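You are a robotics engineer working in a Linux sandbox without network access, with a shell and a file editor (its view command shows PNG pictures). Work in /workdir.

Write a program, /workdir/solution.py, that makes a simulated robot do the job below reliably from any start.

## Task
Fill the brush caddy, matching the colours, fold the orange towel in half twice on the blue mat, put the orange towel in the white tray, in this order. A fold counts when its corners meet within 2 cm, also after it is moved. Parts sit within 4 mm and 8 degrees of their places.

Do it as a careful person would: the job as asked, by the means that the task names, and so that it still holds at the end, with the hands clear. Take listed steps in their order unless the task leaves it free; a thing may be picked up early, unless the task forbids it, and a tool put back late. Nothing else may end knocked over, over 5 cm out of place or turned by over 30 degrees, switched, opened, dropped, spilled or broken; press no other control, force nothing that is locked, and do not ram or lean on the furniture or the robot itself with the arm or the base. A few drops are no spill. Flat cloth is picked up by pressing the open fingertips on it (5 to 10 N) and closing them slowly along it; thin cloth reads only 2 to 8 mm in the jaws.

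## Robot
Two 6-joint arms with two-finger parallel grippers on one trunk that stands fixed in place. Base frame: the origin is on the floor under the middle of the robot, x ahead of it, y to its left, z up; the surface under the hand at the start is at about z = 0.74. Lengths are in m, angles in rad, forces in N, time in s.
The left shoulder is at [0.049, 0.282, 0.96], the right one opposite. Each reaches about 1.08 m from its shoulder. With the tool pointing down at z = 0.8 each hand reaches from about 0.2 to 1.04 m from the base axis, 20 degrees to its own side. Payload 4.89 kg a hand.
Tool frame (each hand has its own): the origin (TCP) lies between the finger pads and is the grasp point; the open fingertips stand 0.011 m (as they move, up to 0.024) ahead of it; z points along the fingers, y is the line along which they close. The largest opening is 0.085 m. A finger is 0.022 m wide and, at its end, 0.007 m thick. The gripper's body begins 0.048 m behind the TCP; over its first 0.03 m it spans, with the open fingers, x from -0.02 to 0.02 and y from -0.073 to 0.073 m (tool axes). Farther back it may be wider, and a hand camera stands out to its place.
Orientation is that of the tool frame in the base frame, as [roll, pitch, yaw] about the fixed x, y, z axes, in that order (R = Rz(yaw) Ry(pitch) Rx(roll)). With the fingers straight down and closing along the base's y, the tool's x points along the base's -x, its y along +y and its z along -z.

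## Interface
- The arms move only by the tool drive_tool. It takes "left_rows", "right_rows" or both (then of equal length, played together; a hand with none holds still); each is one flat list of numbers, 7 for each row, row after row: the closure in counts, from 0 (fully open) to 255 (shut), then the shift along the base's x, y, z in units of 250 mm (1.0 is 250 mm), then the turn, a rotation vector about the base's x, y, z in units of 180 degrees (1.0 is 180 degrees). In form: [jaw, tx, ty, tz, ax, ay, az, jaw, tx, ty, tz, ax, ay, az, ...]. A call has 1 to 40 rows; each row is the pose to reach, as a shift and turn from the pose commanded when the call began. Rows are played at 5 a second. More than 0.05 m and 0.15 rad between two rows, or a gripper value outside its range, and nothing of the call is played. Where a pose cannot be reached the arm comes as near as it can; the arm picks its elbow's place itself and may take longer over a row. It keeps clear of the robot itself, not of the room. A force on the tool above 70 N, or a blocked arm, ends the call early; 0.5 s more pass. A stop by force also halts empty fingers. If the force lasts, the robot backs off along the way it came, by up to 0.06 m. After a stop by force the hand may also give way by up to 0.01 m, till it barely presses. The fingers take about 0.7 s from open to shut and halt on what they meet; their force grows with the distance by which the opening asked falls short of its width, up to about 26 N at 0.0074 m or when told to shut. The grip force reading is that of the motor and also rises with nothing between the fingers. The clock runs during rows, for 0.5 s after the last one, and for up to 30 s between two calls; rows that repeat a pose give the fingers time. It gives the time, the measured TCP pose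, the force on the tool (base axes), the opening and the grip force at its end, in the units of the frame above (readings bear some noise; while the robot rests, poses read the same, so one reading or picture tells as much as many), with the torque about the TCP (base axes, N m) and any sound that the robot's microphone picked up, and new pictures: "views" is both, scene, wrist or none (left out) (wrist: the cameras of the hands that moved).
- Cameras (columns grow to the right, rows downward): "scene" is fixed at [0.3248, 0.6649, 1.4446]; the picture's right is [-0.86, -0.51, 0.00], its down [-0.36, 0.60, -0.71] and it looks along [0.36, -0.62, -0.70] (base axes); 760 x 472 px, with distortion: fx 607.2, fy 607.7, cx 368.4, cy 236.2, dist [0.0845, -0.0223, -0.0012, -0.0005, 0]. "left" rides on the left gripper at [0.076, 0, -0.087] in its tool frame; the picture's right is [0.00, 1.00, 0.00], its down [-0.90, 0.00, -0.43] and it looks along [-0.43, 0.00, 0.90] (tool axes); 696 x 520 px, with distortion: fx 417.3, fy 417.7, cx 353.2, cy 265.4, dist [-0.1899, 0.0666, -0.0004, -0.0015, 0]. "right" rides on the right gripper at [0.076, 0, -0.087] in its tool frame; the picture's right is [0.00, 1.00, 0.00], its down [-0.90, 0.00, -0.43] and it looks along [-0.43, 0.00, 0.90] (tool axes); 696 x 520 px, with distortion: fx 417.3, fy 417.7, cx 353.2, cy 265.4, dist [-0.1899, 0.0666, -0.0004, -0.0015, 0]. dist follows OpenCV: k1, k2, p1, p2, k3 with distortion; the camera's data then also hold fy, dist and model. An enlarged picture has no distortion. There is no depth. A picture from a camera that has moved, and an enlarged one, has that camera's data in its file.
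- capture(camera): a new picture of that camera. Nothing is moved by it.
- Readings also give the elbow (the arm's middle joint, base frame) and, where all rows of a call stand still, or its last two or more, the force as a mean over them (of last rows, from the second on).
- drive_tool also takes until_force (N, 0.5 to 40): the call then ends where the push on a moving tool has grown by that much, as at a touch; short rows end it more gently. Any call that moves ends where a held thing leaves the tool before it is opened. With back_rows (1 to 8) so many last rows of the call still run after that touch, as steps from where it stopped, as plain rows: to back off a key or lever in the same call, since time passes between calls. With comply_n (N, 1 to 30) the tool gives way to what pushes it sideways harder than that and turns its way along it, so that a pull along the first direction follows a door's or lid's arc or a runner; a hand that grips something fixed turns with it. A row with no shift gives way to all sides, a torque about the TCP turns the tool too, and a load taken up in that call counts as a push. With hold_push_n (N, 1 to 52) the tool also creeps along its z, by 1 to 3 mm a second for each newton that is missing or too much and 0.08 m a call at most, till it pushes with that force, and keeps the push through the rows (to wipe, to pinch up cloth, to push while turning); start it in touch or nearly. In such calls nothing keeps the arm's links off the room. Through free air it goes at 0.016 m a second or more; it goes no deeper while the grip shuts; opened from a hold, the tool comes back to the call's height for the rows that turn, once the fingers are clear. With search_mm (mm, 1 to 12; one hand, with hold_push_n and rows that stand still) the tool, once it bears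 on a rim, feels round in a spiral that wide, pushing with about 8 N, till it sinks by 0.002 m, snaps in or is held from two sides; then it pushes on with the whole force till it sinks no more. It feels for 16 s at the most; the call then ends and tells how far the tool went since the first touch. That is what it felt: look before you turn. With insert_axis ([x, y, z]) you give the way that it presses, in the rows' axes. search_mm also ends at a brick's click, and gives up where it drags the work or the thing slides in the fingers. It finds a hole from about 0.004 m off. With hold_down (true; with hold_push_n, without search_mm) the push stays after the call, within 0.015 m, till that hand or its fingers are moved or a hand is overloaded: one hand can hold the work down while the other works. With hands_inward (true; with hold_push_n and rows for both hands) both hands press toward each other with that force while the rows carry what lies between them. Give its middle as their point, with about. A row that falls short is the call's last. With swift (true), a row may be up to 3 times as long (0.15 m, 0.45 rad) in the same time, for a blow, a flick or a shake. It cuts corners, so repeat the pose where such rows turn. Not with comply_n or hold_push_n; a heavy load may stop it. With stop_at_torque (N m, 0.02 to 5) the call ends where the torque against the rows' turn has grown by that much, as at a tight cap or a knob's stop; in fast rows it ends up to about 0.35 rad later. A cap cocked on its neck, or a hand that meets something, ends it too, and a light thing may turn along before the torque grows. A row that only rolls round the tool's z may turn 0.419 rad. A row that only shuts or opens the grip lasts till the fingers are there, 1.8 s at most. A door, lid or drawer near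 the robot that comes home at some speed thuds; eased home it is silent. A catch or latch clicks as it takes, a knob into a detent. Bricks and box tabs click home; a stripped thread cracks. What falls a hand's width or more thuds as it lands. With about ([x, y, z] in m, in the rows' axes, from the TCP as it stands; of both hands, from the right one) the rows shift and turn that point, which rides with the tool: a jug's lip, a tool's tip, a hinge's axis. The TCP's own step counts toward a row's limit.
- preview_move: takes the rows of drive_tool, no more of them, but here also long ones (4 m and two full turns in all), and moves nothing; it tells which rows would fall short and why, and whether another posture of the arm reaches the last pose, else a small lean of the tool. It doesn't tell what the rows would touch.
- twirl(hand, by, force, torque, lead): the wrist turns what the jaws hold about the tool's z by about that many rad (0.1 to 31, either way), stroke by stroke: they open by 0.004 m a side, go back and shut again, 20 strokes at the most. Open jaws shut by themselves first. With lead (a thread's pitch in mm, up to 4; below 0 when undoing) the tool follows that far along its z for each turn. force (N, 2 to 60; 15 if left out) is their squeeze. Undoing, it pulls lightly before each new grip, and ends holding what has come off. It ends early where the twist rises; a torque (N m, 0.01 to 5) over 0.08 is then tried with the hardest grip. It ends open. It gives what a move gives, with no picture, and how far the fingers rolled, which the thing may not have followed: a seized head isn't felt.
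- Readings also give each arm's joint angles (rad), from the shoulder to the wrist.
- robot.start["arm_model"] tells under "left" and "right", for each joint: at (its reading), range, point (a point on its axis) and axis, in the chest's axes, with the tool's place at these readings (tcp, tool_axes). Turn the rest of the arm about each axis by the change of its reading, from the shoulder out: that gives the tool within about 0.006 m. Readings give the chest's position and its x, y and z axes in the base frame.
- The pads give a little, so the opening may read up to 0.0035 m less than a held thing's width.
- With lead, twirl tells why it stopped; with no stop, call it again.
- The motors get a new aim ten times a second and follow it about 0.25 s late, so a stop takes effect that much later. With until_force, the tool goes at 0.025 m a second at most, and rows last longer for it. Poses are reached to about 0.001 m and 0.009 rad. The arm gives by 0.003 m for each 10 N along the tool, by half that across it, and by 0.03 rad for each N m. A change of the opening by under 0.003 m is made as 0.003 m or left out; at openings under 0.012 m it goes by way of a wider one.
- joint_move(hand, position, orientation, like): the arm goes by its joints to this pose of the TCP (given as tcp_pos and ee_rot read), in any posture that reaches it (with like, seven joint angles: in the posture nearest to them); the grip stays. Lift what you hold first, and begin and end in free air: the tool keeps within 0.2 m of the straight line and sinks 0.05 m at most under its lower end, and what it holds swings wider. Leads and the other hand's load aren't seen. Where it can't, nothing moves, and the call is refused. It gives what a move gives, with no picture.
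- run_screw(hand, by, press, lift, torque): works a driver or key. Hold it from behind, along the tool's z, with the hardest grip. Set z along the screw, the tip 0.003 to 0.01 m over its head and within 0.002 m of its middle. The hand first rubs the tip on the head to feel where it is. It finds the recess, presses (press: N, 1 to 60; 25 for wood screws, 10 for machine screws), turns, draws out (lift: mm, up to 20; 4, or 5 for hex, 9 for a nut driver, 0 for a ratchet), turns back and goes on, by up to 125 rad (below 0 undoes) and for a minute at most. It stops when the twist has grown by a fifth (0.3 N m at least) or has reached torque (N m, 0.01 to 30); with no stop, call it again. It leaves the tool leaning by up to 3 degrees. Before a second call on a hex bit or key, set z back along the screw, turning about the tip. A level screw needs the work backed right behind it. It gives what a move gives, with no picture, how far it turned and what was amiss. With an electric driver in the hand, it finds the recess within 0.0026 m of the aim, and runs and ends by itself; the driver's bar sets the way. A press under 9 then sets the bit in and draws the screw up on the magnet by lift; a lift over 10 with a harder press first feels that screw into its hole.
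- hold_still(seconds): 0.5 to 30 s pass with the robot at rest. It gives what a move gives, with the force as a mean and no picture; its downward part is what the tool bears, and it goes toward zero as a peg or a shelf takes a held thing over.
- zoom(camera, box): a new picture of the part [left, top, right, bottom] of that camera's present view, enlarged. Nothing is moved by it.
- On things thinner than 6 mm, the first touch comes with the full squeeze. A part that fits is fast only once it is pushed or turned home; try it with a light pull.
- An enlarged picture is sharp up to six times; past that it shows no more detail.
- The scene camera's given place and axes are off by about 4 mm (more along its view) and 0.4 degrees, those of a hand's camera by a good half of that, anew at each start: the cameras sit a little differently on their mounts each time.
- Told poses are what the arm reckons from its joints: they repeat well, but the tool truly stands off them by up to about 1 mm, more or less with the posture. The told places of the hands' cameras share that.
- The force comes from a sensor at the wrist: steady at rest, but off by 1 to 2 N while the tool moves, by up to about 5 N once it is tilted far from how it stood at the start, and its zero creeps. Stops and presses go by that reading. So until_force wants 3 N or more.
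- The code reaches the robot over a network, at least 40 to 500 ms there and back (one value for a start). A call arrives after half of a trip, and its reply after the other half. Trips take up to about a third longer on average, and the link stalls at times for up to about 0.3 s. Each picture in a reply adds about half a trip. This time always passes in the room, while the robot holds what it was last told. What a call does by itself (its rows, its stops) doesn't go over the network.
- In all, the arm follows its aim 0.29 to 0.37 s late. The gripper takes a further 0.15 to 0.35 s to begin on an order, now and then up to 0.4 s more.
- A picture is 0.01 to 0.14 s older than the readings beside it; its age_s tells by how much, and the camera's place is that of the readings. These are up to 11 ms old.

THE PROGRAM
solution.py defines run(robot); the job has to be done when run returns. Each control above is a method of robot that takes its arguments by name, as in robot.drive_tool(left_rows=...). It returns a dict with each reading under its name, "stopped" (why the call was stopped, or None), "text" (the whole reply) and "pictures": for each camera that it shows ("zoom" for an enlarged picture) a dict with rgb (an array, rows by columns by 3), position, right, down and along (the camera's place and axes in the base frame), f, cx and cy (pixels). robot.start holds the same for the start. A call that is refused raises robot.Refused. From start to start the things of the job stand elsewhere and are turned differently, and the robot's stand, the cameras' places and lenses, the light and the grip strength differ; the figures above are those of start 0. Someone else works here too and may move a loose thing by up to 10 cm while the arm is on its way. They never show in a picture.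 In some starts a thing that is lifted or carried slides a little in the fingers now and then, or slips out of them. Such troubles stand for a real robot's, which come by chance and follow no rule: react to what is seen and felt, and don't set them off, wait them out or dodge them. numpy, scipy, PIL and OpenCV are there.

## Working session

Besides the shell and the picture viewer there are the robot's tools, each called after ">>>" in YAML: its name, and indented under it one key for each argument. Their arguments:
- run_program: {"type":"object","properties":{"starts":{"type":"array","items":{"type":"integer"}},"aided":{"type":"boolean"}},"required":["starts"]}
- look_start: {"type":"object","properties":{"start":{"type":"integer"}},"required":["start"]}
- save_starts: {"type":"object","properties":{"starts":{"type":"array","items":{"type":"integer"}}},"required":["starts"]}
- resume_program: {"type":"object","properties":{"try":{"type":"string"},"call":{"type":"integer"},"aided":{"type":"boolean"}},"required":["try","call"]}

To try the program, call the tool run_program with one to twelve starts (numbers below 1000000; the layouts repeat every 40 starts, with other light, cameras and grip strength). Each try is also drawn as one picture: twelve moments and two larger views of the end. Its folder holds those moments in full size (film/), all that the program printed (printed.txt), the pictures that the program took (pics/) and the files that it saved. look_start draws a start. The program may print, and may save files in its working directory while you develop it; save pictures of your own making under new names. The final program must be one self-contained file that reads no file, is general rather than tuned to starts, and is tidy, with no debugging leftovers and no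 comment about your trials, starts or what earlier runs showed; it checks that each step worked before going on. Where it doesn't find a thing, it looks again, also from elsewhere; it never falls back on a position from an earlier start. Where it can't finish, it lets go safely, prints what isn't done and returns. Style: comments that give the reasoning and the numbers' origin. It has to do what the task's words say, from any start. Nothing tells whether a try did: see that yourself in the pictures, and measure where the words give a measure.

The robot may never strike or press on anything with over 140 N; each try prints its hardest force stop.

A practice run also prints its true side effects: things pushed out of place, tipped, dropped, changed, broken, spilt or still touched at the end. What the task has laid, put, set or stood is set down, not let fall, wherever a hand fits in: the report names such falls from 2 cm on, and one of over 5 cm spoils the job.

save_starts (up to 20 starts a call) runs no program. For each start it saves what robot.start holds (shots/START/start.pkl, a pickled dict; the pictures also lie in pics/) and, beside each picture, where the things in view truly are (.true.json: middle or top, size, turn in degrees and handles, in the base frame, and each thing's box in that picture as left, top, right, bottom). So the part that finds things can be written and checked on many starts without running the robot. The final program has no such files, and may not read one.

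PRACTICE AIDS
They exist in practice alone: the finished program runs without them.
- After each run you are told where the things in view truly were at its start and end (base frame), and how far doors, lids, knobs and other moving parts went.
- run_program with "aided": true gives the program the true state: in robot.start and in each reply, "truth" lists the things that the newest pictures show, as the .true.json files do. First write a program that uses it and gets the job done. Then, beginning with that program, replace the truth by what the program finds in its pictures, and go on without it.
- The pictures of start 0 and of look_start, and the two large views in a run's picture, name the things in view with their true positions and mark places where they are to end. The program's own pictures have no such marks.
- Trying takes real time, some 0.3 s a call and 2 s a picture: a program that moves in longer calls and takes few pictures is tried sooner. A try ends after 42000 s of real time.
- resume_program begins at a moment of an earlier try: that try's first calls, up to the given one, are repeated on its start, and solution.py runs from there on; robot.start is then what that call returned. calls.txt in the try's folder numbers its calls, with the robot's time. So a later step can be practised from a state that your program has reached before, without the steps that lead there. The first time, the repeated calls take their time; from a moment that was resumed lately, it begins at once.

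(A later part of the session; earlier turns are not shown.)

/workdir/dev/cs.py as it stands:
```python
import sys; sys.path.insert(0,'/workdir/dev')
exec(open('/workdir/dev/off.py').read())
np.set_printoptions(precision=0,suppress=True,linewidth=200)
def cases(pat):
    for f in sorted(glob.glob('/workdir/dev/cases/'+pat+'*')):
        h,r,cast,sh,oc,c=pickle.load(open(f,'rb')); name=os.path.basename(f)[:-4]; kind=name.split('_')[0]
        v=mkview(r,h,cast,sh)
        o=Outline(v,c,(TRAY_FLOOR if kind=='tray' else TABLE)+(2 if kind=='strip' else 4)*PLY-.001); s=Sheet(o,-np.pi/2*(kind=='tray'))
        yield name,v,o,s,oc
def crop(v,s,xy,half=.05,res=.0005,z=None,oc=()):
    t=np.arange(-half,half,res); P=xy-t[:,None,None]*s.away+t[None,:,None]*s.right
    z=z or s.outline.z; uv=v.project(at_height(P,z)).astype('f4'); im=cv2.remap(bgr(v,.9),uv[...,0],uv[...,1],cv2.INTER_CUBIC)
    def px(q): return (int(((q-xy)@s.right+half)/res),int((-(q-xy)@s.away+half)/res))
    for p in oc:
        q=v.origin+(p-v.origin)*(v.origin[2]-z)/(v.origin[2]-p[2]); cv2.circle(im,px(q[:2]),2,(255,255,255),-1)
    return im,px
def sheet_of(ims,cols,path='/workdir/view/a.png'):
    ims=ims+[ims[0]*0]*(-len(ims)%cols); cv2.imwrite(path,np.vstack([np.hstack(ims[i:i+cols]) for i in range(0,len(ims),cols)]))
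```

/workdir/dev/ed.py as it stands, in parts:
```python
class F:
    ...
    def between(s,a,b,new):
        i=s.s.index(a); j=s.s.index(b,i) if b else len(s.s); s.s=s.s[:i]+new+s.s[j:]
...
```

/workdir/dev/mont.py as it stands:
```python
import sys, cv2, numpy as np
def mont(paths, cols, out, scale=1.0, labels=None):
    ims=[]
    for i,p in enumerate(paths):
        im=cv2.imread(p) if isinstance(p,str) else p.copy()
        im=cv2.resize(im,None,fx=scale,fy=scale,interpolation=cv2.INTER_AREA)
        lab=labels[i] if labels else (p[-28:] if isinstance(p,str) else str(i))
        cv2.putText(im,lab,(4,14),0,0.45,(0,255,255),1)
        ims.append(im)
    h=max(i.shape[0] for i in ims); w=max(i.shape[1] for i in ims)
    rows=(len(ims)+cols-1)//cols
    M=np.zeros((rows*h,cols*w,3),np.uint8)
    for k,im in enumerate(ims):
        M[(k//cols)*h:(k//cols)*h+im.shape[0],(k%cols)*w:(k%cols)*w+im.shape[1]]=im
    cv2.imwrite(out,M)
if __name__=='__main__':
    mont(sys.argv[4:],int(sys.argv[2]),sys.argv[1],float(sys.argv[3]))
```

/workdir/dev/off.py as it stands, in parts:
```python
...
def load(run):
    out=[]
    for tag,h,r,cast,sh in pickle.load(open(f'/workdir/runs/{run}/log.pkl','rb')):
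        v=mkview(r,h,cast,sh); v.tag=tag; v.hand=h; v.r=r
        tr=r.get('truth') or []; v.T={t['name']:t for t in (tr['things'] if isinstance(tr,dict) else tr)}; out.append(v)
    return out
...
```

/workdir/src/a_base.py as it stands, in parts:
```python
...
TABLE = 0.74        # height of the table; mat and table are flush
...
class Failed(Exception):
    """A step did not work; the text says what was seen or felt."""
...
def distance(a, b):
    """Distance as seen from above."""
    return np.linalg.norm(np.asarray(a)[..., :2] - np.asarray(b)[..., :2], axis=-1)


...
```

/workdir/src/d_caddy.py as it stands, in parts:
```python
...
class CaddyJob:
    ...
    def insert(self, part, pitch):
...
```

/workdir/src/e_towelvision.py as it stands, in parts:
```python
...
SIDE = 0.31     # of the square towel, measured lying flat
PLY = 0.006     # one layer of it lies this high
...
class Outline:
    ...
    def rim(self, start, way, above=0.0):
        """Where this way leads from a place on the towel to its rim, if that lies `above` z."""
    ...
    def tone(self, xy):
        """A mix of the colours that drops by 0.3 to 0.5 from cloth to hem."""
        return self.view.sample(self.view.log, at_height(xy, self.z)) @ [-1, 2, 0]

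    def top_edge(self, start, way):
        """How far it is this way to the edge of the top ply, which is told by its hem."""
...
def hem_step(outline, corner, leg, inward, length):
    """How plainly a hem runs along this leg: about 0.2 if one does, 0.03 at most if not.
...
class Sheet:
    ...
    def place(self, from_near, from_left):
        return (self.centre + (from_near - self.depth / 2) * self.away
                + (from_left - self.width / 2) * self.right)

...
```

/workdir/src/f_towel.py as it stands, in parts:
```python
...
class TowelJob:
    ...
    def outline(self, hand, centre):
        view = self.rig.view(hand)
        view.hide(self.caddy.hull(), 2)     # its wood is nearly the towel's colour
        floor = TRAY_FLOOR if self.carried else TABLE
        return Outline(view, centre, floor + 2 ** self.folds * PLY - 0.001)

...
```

View /workdir/view/a.png

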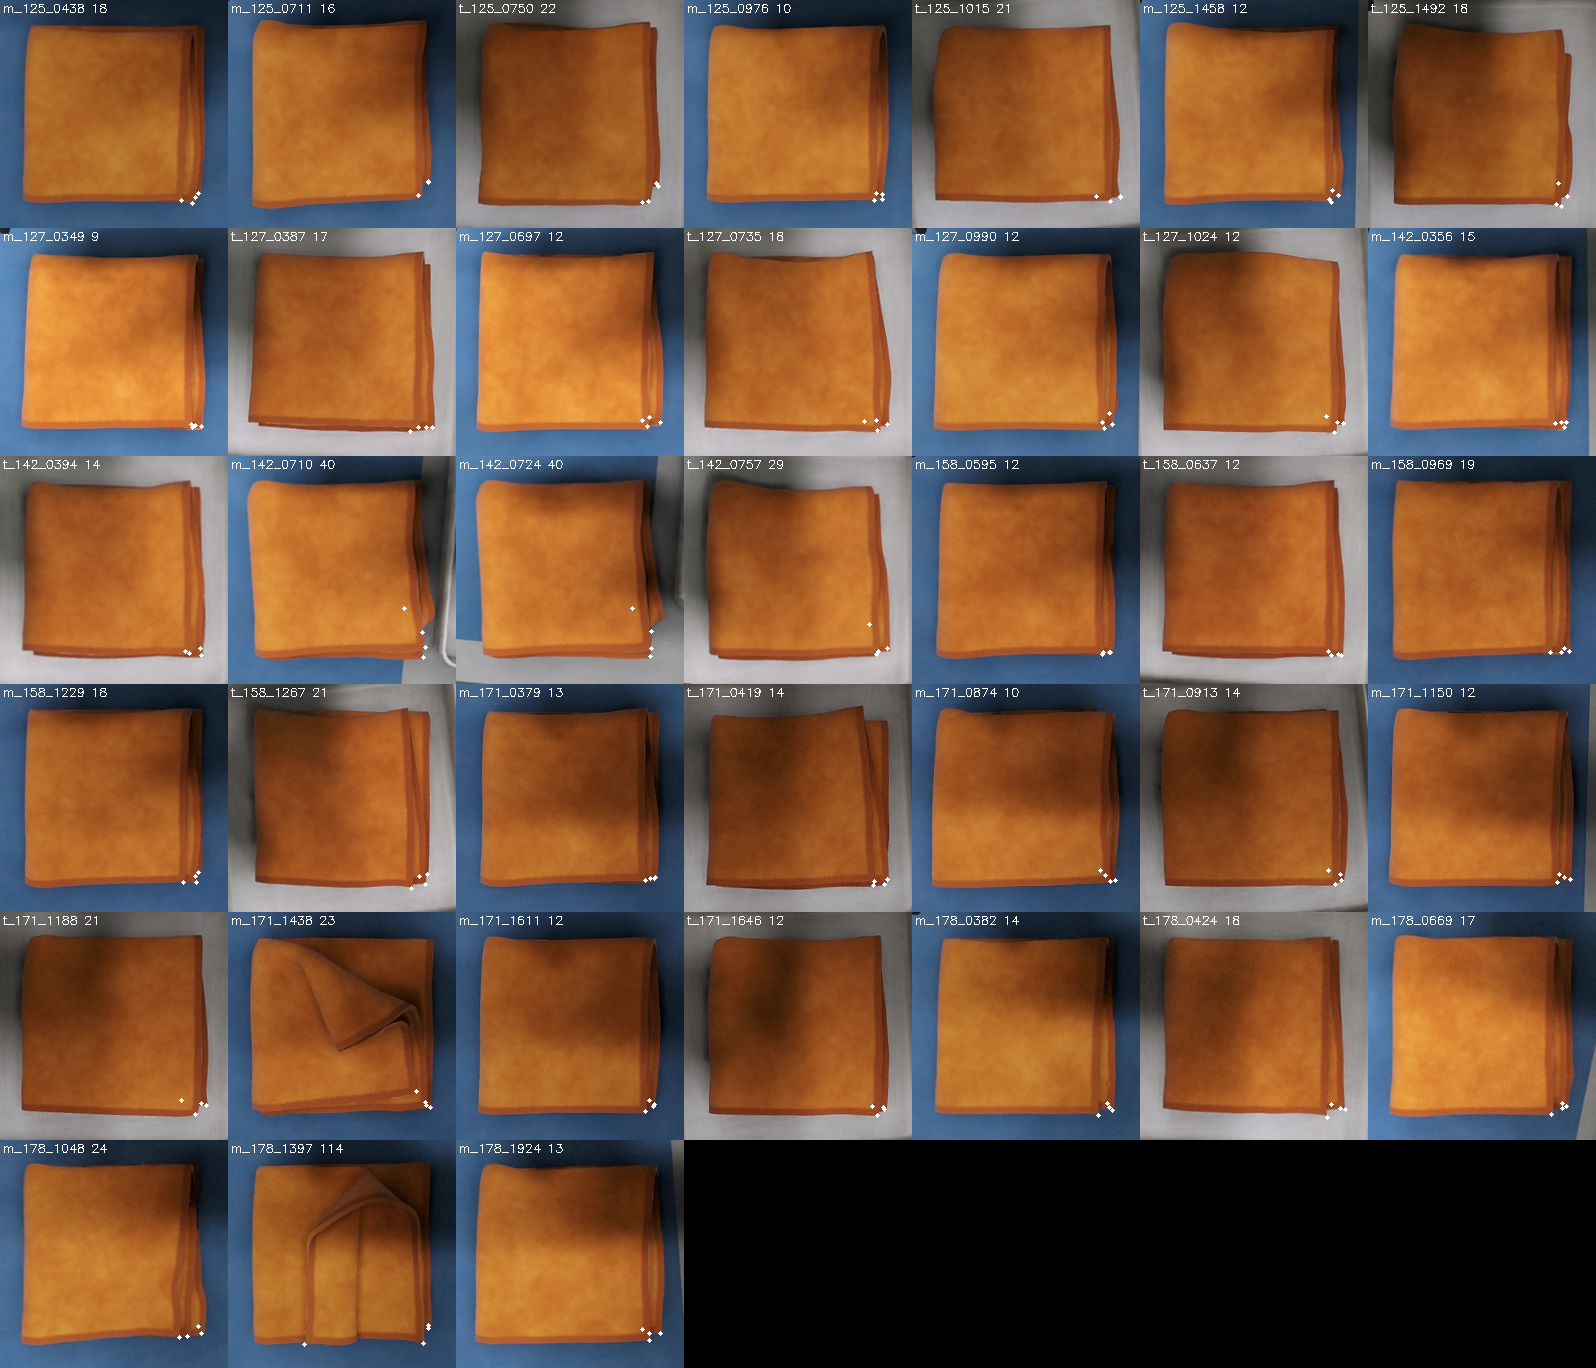

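```bash
cd /workdir && cat > dev/s46.py <<'E'
exec(open('/workdir/dev/cs.py').read())
def top_corner(self, side):
    ways = [(-self.away, side * self.right), (side * self.right, -self.away)]
    top = self.place(0.015, self.width / 2 + side * (self.width / 2 - 0.015))
    for way, beside in 2 * ways:
        top = top + (self.outline.top_edge(top - 0.04 * way - 0.018 * beside, way) - 0.04) * way
    return top
def hems(s):
    a=np.arange(.03,s.depth-.025,.001)[:,None,None]; b=np.arange(.03,s.width-.035,.001)[None,:,None]
    t=ndimage.gaussian_filter(s.outline.tone(s.place(a,b)),.7)
    g=np.hypot(*np.gradient(t))*3
    return np.percentile(g,99.5)
E=[]
for name,v,o,s,oc in cases('strip'):
    i=np.argsort(oc[:,:2]@s.right); L=oc[i[:2]]; R=oc[i[2:]]; R=R[np.argsort(R[:,2])]
    fr=lambda d:1e3*np.array([d[:2]@s.away,d[:2]@s.right])
    try:
        tl,tr=top_corner(s,-1),top_corner(s,1)
        rl=o.rim(tl+.04*s.right+.018*s.away,-s.right,-PLY)
        xl,xr=(SIDE-2*(o.rim(t-sd*.035*s.right,s.away,-.5*PLY)-t)@s.away for t,sd in((tl,-1),(tr,1)))
        e=1e3*np.array([xl,(tl-rl)@s.right,xr,(tr-rl)@s.right-SIDE])
    except Failed as x: print(name,x); continue
    t=np.r_[fr(L[1]-L[0]),fr(R[1]-R[0])]; E.append(e-t)
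    print(name[6:].ljust(14),t,e,'cut %.0f'%(1e3*distance(o.xy,tr).min()),'hem %.2f'%hems(s))
E=np.array(E); print(np.median(E,0),1.5*np.median(abs(E-np.median(E,0)),0)*10)
print([(n[-8:],round(hems(s),2)) for k in('mat','tray') for n,v,o,s,oc in cases(k) if hems(s)>.06])
E
python3 dev/s46.py
```

```text
068_122_0292   [ 2. 15.  3. -1.] [310.  12. 155.   9.] cut 5 hem 0.16
068_122_0753   [ 1. 17.  2.  1.] [  4.  14. 153.  12.] cut 6 hem 0.15
068_125_0346   [-3. 14. -1.  1.] [152.   9.  -6.   7.] cut 6 hem 0.14
068_127_0366   [-5. 13. -1.  1.] [151.   8.  -4.  12.] cut 5 hem 0.14
068_127_0802   [-5. 10.  5.  1.] [152.   6.   2.   6.] cut 5 hem 0.13
068_142_0322   [ 1. 17.  6.  5.] [ 1. 13. 21. 11.] cut 6 hem 0.14
068_142_0748   [ 2. 13.  5.  3.] [  2.  10. 155.  12.] cut 8 hem 0.13
068_158_0376   [-4. 19.  3.  6.] [154.  11.   1.  10.] cut 6 hem 0.15
068_158_1279   [ 2. 16.  3.  4.] [152.  12. 155.   9.] cut 6 hem 0.15
068_171_0402   [-3. 18. -0.  3.] [153.  11. 152.  11.] cut 4 hem 0.17
069_125_0389   [-5. 14.  5.  1.] [151.   8.  -1.   8.] cut 5 hem 0.14
069_125_0669   [ 8. 22. 13.  8.] [14. 18. 19. 11.] cut 3 hem 0.37
069_125_0934   [-2. 18.  2.  4.] [ 1. 12. -3.  9.] cut 6 hem 0.14
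069_125_1416   [ 3. 18. -2.  4.] [  2.  16. 151.  12.] cut 7 hem 0.14
069_127_0305   [-4. 14.  0.  3.] [-4.  9. -3. 13.] cut 6 hem 0.13
069_127_0651   [ 6. 15.  4.  6.] [305.   6.   5.  14.] cut 5 hem 0.13
069_127_0947   [-0. 18.  8.  6.] [  2.  14. 183.  54.] cut 33 hem 0.14
069_142_0314   [-7. 12.  1.  2.] [153.   7. 152.   9.] cut 6 hem 0.13
069_142_0668   [ -7.  16.  24. -17.] [149.  10.  24.  11.] cut 13 hem 0.14
069_158_0548   [-4. 18.  1.  3.] [ -5.  10. 153.  11.] cut 5 hem 0.15
069_158_0917   [-1. 10.  1.  1.] [150.   5. 154.   1.] cut 1 hem 0.14
069_158_1182   [-2. 11.  3.  2.] [151.   6.   4.   4.] cut 4 hem 0.14
069_171_0335   [-4. 18.  2.  3.] [ -5.  12. 152.  10.] cut 5 hem 0.16
069_171_0825   [-3. 18. -3.  3.] [151.  14. 152.  13.] cut 6 hem 0.16
069_171_1101   [ 0. 16.  2. -2.] [  1.  14. 152.  11.] cut 11 hem 0.16
069_171_1391   [-13.  16.  -2.   4.] [154.   7. 151.   7.] cut 4 hem 0.16
069_171_1568   [ 0. 16. -3.  3.] [154.  13.  -3.  10.] cut 6 hem 0.16
069_178_0338   [-2. 14. -2. -0.] [151.  10. 306.   9.] cut 5 hem 0.17
069_178_0619   [ 2. 18.  5.  2.] [ 3. 13.  4.  6.] cut 5 hem 0.16
069_178_1003   [ 3. 14. -7.  2.] [154.   7. 151.   9.] cut 6 hem 0.17
069_178_1360   [ 1.  5. -0. -2.] [-4.  3.  0.  5.] cut 5 hem 0.17
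069_178_1876   [ 2. 16. -1.  3.] [157.  12. 153.  14.] cut 6 hem 0.17
[152.  -5. 150.   7.] [ 165.   17. 1202.   35.]
[('122_0333', np.float64(0.15)), ('122_0794', np.float64(0.14)), ('125_0392', np.float64(0.15)), ('127_0411', np.float64(0.14)), ('127_0846', np.float64(0.14)), ('142_0367', np.float64(0.43)), ('142_0794', np.float64(0.15)), ('142_0808', np.float64(0.15)), ('158_0428', np.float64(0.16)), ('158_1329', np.float64(0.16)), ('171_0448', np.float64(0.17)), ('125_0438', np.float64(0.14)), ('125_0711', np.float64(0.15)), ('125_0976', np.float64(0.15)), ('125_1458', np.float64(0.15)), ('127_0349', np.float64(0.14)), ('127_0697', np.float64(0.14)), ('127_0990', np.float64(0.13)), ('142_0356', np.float64(0.13)), ('142_0710', np.float64(0.13)), ('142_0724', np.float64(0.19)), ('158_0595', np.float64(0.15)), ('158_0969', np.float64(0.15)), ('158_1229', np.float64(0.15)), ('171_0379', np.float64(0.18)), ('171_0874', np.float64(0.19)), ('171_1150', np.float64(0.17)), ('171_1438', np.float64(0.63)), ('171_1611', np.float64(0.19)), ('178_0382', np.float64(0.19)), ('178_0669', np.float64(0.16)), ('178_1048', np.float64(0.16)), ('178_1397', np.float64(0.6)), ('178_1924', np.float64(0.2)), ('_44_0376', np.float64(0.17)), ('_53_0363', np.float64(0.19)), ('_44_0378', np.float64(0.16)), ('_53_0366', np.float64(0.18)), ('_58_0442', np.float64(0.19)), ('_44_0384', np.float64(0.16)), ('_53_0368', np.float64(0.19)), ('_58_0444', np.float64(0.19)), ('122_0371', np.float64(0.15)), ('122_0826', np.float64(0.17)), ('125_0431', np.float64(0.14)), ('125_0460', np.float64(0.14)), ('125_0483', np.float64(0.14)), ('125_0506', np.float64(0.14)), ('125_0529', np.float64(0.15)), ('125_0551', np.float64(0.14)), ('125_0976', np.float64(0.15)), ('125_1128', np.float64(0.15)), ('125_1149', np.float64(0.15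)), ('125_1318', np.float64(0.15)), ('125_1346', np.float64(0.15)), ('127_0450', np.float64(0.13)), ('127_0479', np.float64(0.13)), ('127_0508', np.float64(0.14)), ('127_0546', np.float64(0.14)), ('127_0880', np.float64(0.15)), ('142_0404', np.float64(0.13)), ('142_0843', np.float64(0.16)), ('158_0465', np.float64(0.16)), ('158_1365', np.float64(0.16)), ('171_0488', np.float64(0.16)), ('171_0527', np.float64(0.16)), ('171_0601', np.float64(0.16)), ('171_0626', np.float64(0.17)), ('171_0651', np.float64(0.16)), ('171_0675', np.float64(0.17)), ('171_0910', np.float64(0.16)), ('125_0750', np.float64(0.15)), ('125_1015', np.float64(0.14)), ('125_1492', np.float64(0.17)), ('127_0387', np.float64(0.13)), ('127_0735', np.float64(0.13)), ('127_1024', np.float64(0.15)), ('142_0394', np.float64(0.14)), ('142_0757', np.float64(0.15)), ('158_0637', np.float64(0.14)), ('158_1267', np.float64(0.16)), ('171_0419', np.float64(0.16)), ('171_0913', np.float64(0.16)), ('171_1188', np.float64(0.17)), ('171_1646', np.float64(0.18)), ('178_0424', np.float64(0.16))]
```

```bash
cd /workdir && cat > dev/s46.py <<'E'
exec(open('/workdir/dev/cs.py').read())
def top_corner(self, side):
    o=self.outline
    ways = [(-self.away, side * self.right), (side * self.right, -self.away)]
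    top = self.place(0.015, self.width / 2 + side * (self.width / 2 - 0.015))
    def inside(way, beside): return top - 0.04 * way - 0.018 * beside
    for way, beside in 2 * ways:
        top = top + (o.top_edge(inside(way,beside), way) - 0.04) * way
    return top,*((o.rim(inside(way, beside), way, -PLY) - top) @ way for way, beside in ways)
for name,v,o,s,oc in cases('strip'):
    i=np.argsort(oc[:,:2]@s.right); L=oc[i[:2]]; R=oc[i[2:]]; R=R[np.argsort(R[:,2])]
    fr=lambda d:1e3*np.array([d[:2]@s.away,d[:2]@s.right])
    try:
        (tl,*a),(tr,*b)=top_corner(s,-1),top_corner(s,1)
    except Failed as x: print(name,x); continue
    t=np.r_[fr(L[1]-L[0]),fr(R[1]-R[0])]
    hs=[min(hem_step(o,t_,l,m,.03) for l,m in((s.away,-sd*s.right),(-sd*s.right,s.away))) for t_,sd in((tl,-1),(tr,1))]
    print(name[6:].ljust(14),t,1e3*np.r_[a,b],'cut %.0f %.0f'%(1e3*distance(o.xy,tl).min(),1e3*distance(o.xy,tr).min()),'hem %.2f %.2f'%tuple(hs),fr(tl-L[1,:2]),fr(tr-R[1,:2]),1e3*(np.r_[L[1,2],R[1,2]]-TABLE))
E
python3 dev/s46.py
```

```text
068_122_0292   [ 2. 15.  3. -1.] [ 0. 12. -0.  1.] cut 2 5 hem 0.31 0.37 [-2. -2.] [-4.  4.] [ 9. 10.]
068_122_0753   [ 1. 17.  2.  1.] [ 1. 14. -1.  0.] cut 2 6 hem 0.29 0.25 [-2. -4.] [-6.  4.] [14. 14.]
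068_125_0346   [-3. 14. -1.  1.] [-0.  9.  0.  2.] cut 5 6 hem 0.27 0.44 [ 0. -4.] [-1.  5.] [8. 8.]
068_127_0366   [-5. 13. -1.  1.] [0. 8. 1. 1.] cut 6 5 hem 0.23 0.40 [-3. -4.] [-4.  4.] [ 7. 10.]
068_127_0802   [-5. 10.  5.  1.] [-1.  6.  2.  1.] cut 6 5 hem 0.22 0.38 [-4. -4.] [-5.  6.] [ 8. 13.]
068_142_0322   [ 1. 17.  6.  5.] [ 1. 13.  3.  2.] cut 2 6 hem 0.16 0.41 [-3. -5.] [-4.  2.] [9. 8.]
068_142_0748   [ 2. 13.  5.  3.] [ 1. 10.  0.  3.] cut 0 8 hem 0.26 0.28 [-2. -6.] [-8.  3.] [ 9. 10.]
068_158_0376   [-4. 19.  3.  6.] [ 0. 11.  1.  2.] cut 6 6 hem 0.20 0.37 [-1. -6.] [-0.  4.] [15.  7.]
068_158_1279   [ 2. 16.  3.  4.] [ 0. 12.  0.  1.] cut 2 6 hem 0.43 0.45 [-2. -4.] [-1.  4.] [11.  7.]
068_171_0402   [-3. 18. -0.  3.] [ 0. 11.  0.  3.] cut 5 4 hem 0.27 0.40 [-0. -6.] [-3.  3.] [17.  9.]
069_125_0389   [-5. 14.  5.  1.] [-0.  8.  1.  2.] cut 7 5 hem 0.20 0.40 [-1. -5.] [-2.  5.] [ 8. 12.]
069_125_0669   [ 8. 22. 13.  8.] [10. 18. 12.  2.] cut 8 3 hem 0.37 0.41 [ 0. -5.] [-0.  5.] [17. 16.]
069_125_0934   [-2. 18.  2.  4.] [-1. 12.  0.  1.] cut 6 6 hem 0.31 0.37 [-2. -5.] [-4.  3.] [ 8. 16.]
069_125_1416   [ 3. 18. -2.  4.] [ 0. 16. -0.  0.] cut 4 7 hem 0.37 0.38 [-3.  0.] [-1.  5.] [13.  7.]
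069_127_0305   [-4. 14.  0.  3.] [-0.  9. -0.  2.] cut 7 6 hem 0.21 0.39 [-4. -6.] [-4.  4.] [7. 8.]
069_127_0651   [ 6. 15.  4.  6.] [-1.  6.  1.  2.] cut 4 5 hem 0.30 0.35 [-11. -10.] [-4.  5.] [ 8. 12.]
strip_069_127_0947 the towel's rim doesn't show where it should
069_142_0314   [-7. 12.  1.  2.] [ 0.  7. -0.  2.] cut 7 6 hem 0.21 0.37 [-2. -5.] [-5.  4.] [7. 8.]
069_142_0668   [ -7.  16.  24. -17.] [-0. 10. -2. -6.] cut 7 13 hem 0.27 0.00 [-4. -5.] [-29.  25.] [6. 8.]
069_158_0548   [-4. 18.  1.  3.] [ 1. 10. -0.  2.] cut 5 5 hem 0.25 0.38 [-1. -6.] [-2.  4.] [17.  9.]
069_158_0917   [-1. 10.  1.  1.] [-0.  5.  1.  3.] cut 6 1 hem 0.41 0.36 [-2. -3.] [-1.  1.] [ 8. 19.]
069_158_1182   [-2. 11.  3.  2.] [-0.  6.  1.  2.] cut 6 4 hem 0.43 0.34 [-3. -3.] [-1.  3.] [ 9. 10.]
069_171_0335   [-4. 18.  2.  3.] [ 0. 12.  0.  3.] cut 4 5 hem 0.25 0.38 [-1. -4.] [-3.  2.] [16.  8.]
069_171_0825   [-3. 18. -3.  3.] [-0. 14.  0.  2.] cut 5 6 hem 0.38 0.31 [-1. -3.] [-4.  3.] [10.  8.]
069_171_1101   [ 0. 16.  2. -2.] [ 0. 14. -0.  0.] cut 2 11 hem 0.36 0.24 [-2. -3.] [-7.  8.] [10.  8.]
069_171_1391   [-13.  16.  -2.   4.] [-1.  7.  1.  1.] cut 8 4 hem 0.17 0.43 [-1. -5.] [-3.  1.] [ 3. 11.]
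069_171_1568   [ 0. 16. -3.  3.] [-0. 13. -0.  2.] cut 3 6 hem 0.32 0.36 [-1. -3.] [-4.  3.] [11.  8.]
069_178_0338   [-2. 14. -2. -0.] [-0. 10. -0.  2.] cut 5 5 hem 0.26 0.46 [ 1. -2.] [-0.  5.] [ 8. 10.]
069_178_0619   [ 2. 18.  5.  2.] [ 3. 13.  2.  2.] cut 1 5 hem 0.29 0.29 [ 1. -2.] [-2.  6.] [14. 16.]
069_178_1003   [ 3. 14. -7.  2.] [0. 7. 0. 1.] cut 1 6 hem 0.33 0.42 [ 1. -4.] [-1.  4.] [9. 7.]
069_178_1360   [ 1.  5. -0. -2.] [-0.  3.  1.  2.] cut 4 5 hem 0.41 0.36 [-1. -2.] [-2.  3.] [11.  9.]
069_178_1876   [ 2. 16. -1.  3.] [ 0. 12. -0.  1.] cut 2 6 hem 0.35 0.42 [-0. -2.] [-2.  4.] [9. 8.]
```

```bash
cd /workdir && cat dev/s39.py | head -30; python3 - <<'E'
import sys; sys.path.insert(0,'/workdir/dev')
exec(open('/workdir/dev/off.py').read())
for run in ('069_start178','069_start125'):
  for tag,h,r,cast,sh in pickle.load(open(f'runs/{run}/log.pkl','rb')):
    T={t['name']:t for t in r['truth']} if isinstance(r['truth'],list) else {t['name']:t for t in r['truth']['things']}
    if 'survey' in tag and T['orange towel']['lies_open']>.9:
        oc=np.array(T['orange towel']['own_corners'])[:,:2]; oc=oc[np.argsort(oc[:,0])]
        print(run,round(r['time_s']),oc.ravel())
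E
```

```text
# choice of hold on the first heap of each logged run (or with "all": on every survey)
exec(open('/workdir/dev/off.py').read())
job=TowelJob.__new__(TowelJob); job.spreads=[]; out=[]
ALL=sys.argv[1]=='all'
for pat in sys.argv[1+ALL:]:
  for run in sorted(glob.glob('runs/'+pat+'*')):
    L=pickle.load(open(run+'/log.pkl','rb')); sv=lambda x:'survey' in x[0][-16:] and x[1]=='right'
    if ALL: todo=[x for x,y in zip(L,L[1:]+[('',0)]) if sv(x) and not (sv(y) and y[2]['time_s']-x[2]['time_s']<5)]
    else: k=[i for i,x in enumerate(L) if 'spread' in x[0]][0]; todo=[[x for x in L[:k] if sv(x)][-1]]
    for tag,h,r,cast,sh in todo:
      tr=r['truth']; T={t['name']:t for t in (tr['things'] if isinstance(tr,dict) else tr)}['orange towel']; oc=np.array(T['own_corners'])
      o=Outline(mkview(r,h,cast,sh),np.array(T['centre'][:2])); t0=time.time(); H=job.holds(o)
      nm=lambda c:'X' if isinstance(c,Straight) else '%d%s'%(distance(oc,c.xy).argmin(),'' if distance(oc,c.xy).min()<.012 else '?')
      out.append(('[%.0f]'%r['time_s'] if ALL else '')+('-' if not H else ''.join(map(nm,H[0].corners.values()))+'f'*H[0].far+':%.1f/%.2f'%(H[0].turn,H[0].apart)))
print(*out, time.time()-t0)
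069_start178 280 [ 0.324 -0.475  0.346 -0.165  0.635 -0.482  0.644 -0.165]
069_start178 282 [ 0.324 -0.475  0.346 -0.165  0.635 -0.482  0.644 -0.165]
069_start178 299 [ 0.34  -0.471  0.348 -0.176  0.651 -0.486  0.659 -0.168]
069_start178 301 [ 0.34  -0.471  0.348 -0.176  0.651 -0.486  0.659 -0.168]
069_start178 577 [ 0.314 -0.198  0.318 -0.515  0.621 -0.186  0.633 -0.497]
069_start178 579 [ 0.314 -0.198  0.318 -0.515  0.621 -0.186  0.633 -0.497]
069_start178 928 [ 0.309 -0.49   0.322 -0.179  0.6   -0.499  0.609 -0.184]
069_start178 944 [ 0.317 -0.49   0.33  -0.186  0.628 -0.501  0.63  -0.186]
069_start178 946 [ 0.317 -0.49   0.33  -0.186  0.628 -0.501  0.63  -0.186]
069_start178 964 [ 0.347 -0.489  0.355 -0.191  0.654 -0.5    0.657 -0.186]
069_start178 965 [ 0.347 -0.489  0.355 -0.191  0.654 -0.5    0.657 -0.186]
069_start178 1243 [ 0.365 -0.484  0.382 -0.17   0.628 -0.488  0.637 -0.177]
069_start178 1245 [ 0.365 -0.484  0.382 -0.17   0.628 -0.488  0.637 -0.177]
069_start178 1302 [ 0.32  -0.492  0.324 -0.176  0.631 -0.49   0.636 -0.183]
069_start178 1303 [ 0.32  -0.492  0.324 -0.176  0.631 -0.49   0.636 -0.183]
069_start178 1320 [ 0.34  -0.478  0.341 -0.181  0.643 -0.485  0.652 -0.18 ]
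069_start178 1322 [ 0.34  -0.478  0.341 -0.181  0.643 -0.485  0.652 -0.18 ]
069_start178 1599 [ 0.314 -0.488  0.33  -0.18   0.63  -0.516  0.64  -0.201]
069_start178 1601 [ 0.314 -0.488  0.33  -0.18   0.63  -0.516  0.64  -0.201]
069_start178 1618 [ 0.335 -0.478  0.347 -0.192  0.635 -0.515  0.651 -0.2  ]
069_start178 1619 [ 0.335 -0.478  0.347 -0.192  0.635 -0.515  0.651 -0.2  ]
069_start178 1674 [ 0.314 -0.487  0.323 -0.177  0.613 -0.184  0.624 -0.5  ]
069_start178 1676 [ 0.314 -0.487  0.323 -0.177  0.613 -0.184  0.624 -0.5  ]
069_start178 1693 [ 0.326 -0.493  0.345 -0.196  0.614 -0.191  0.639 -0.507]
069_start178 1746 [ 0.316 -0.49   0.328 -0.18   0.624 -0.19   0.633 -0.506]
069_start178 1748 [ 0.316 -0.49   0.328 -0.18   0.624 -0.19   0.633 -0.506]
069_start178 1819 [ 0.315 -0.496  0.324 -0.185  0.631 -0.508  0.632 -0.192]
069_start178 1821 [ 0.315 -0.496  0.324 -0.185  0.631 -0.508  0.632 -0.192]
069_start178 1838 [ 0.341 -0.487  0.345 -0.196  0.632 -0.508  0.636 -0.192]
069_start125 295 [ 0.321 -0.227  0.338  0.083  0.629 -0.244  0.652  0.072]
069_start125 296 [ 0.321 -0.227  0.338  0.083  0.629 -0.244  0.652  0.072]
069_start125 351 [ 0.315  0.076  0.318 -0.24   0.629  0.071  0.632 -0.238]
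069_start125 353 [ 0.315  0.076  0.318 -0.24   0.629  0.071  0.632 -0.238]
069_start125 632 [ 0.316 -0.235  0.329  0.079  0.631 -0.237  0.636  0.073]
069_start125 633 [ 0.316 -0.235  0.329  0.079  0.631 -0.237  0.636  0.073]
069_start125 896 [ 0.32   0.069  0.321 -0.241  0.631  0.069  0.634 -0.246]
069_start125 897 [ 0.32   0.069  0.321 -0.241  0.631  0.069  0.634 -0.246]
069_start125 1378 [ 0.315 -0.241  0.323  0.066  0.625 -0.251  0.636  0.066]
069_start125 1379 [ 0.315 -0.241  0.323  0.066  0.625 -0.251  0.636  0.066]
```

```bash
cd /workdir && python3 - <<'E'
import sys; sys.path.insert(0,'dev'); from ed import F
with F('src/e_towelvision.py') as f:
    f.between('''    def corner_gap(self, carried):''','''

# The tray, measured''','''    def is_plain(self):
        """Is its face free of hems, as a flap that is turned back would show them?"""
        places = self.place(np.arange(0.03, self.depth - 0.025, 0.001)[:, None, None],
                            np.arange(0.03, self.width - 0.035, 0.001)[:, None])
        slope = np.hypot(*np.gradient(ndimage.gaussian_filter(self.outline.tone(places), 0.7)))
        return np.percentile(slope, 99.5) < 0.11    # the grain gives 0.05 a mm, a hem 0.2

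    def top_corner(self, side):
        """The top ply's near corner on this side (1: right, -1: left), and how far other plies
        stand out beyond it, to the near side and to this side."""
        outline, out = self.outline, side * self.right
        ways = [(-self.away, out), (out, -self.away)]
        top = self.place(0.015, self.width / 2) + (self.width / 2 - 0.015) * out

        def inside(way, beside):
            return top - 0.04 * way - 0.018 * beside

        for way, beside in 2 * ways:
            top = top + (outline.top_edge(inside(way, beside), way) - 0.04) * way
        if min(hem_step(outline, top, -way, -beside, 0.03) for way, beside in ways) < 0.06:
            raise Failed("a corner of the towel is tucked under")
        return top, *((outline.rim(inside(way, beside), way, -PLY) - top) @ way
                      for way, beside in ways)

    def corner_gap(self, carried):
        """How far apart the four corners are, if it is a packet that is open at the near right."""
        top, near, right = self.top_corner(1)
        # The lowest corner may be hidden, but it is on the same ply as the top one: what that has
        # more of the ply's length, it has less. The crease takes 5 mm of that length, and the
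        # slack that a carried packet has takes 6 mm more.
        crease = self.outline.rim(top + 0.035 * self.away, -self.right, -1.5 * PLY)
        lowest = SIDE - 0.005 - 0.006 * carried - 2 * (top - crease) @ self.right
        return np.hypot(near, np.ptp([0, right, lowest]))
''')
E
cat > dev/s47.py <<'E'
exec(open('/workdir/dev/cs.py').read())
for k in sys.argv[1:]:
  out=[]
  for name,v,o,s,oc in cases(k):
    try:
        top=s.top_corner(1)[0]; h=min(hem_step(o,top,l,m,.03) for l,m in((s.away,-s.right),(-s.right,s.away)))
        e='%.0f'%(1e3*(s.corner_gap(k[:4]=='tray') if k[0]!='s' else max(s.top_corner(sd)[1] for sd in(1,-1))))+(' h%.2f'%h if h<.15 else '')
    except Failed as x: e=name+' '+str(x)
    out.append(('%.0f/'%(1e3*distance(oc[:,None],oc[None]).max()) if k[0]!='s' else '')+e+('' if s.is_plain() else ' FLAP'))
  print(k,', '.join(out))
E
python3 dev/s47.py strip mat tray
```

```text
strip 0, 1, 0, 1, 2, 3, 1, 1, 0, 0, 1, 12 FLAP, 0, 0, -0, 1, strip_069_127_0947 a corner of the towel is tucked under, 0, strip_069_142_0668 a corner of the towel is tucked under, 1, 1, 1, 0, 0, 0, 1, -0, -0, 3, 0, 1, 0
mat 10/10, 11/12, 10/13, 13/13, 13/14, 13/14 FLAP, 15/14, 15/13, 18/18, 14/12, 10/13, 18/22, 16/4, 10/8, 12/9, 9/12, 12/13, 12/10, 15/16, 40/10, 40/11, 12/13, 19/24, 18/18, 13/14, 10/17, 12/12, 23/21 FLAP, 12/8, 14/17, 17/19, 24/28, 114/9 FLAP, 13/17
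tray 18/15, 12/12, 19/15, 18/11, 19/18, 16/11, 16/14, 15/13, 12/11, 16/17, 15/19, 15/21, 15/20, 15/21, 15/22, 15/22, 14/21, 15/21, 15/21, 15/22, 14/20, 22/17, 22/18, 22/19, 22/19, 19/18, 21/21, 23/20, 20/22, 21/21, 18/19, 18/21, 18/21, 19/21, 19/22, 18/23, 19/22, 22/9, 21/22, 18/9, 17/15, 18/21, 12/19, 14/12, 29/15, 12/11, 21/19, 14/14, 14/21, 21/25, 12/14, 18/14
```

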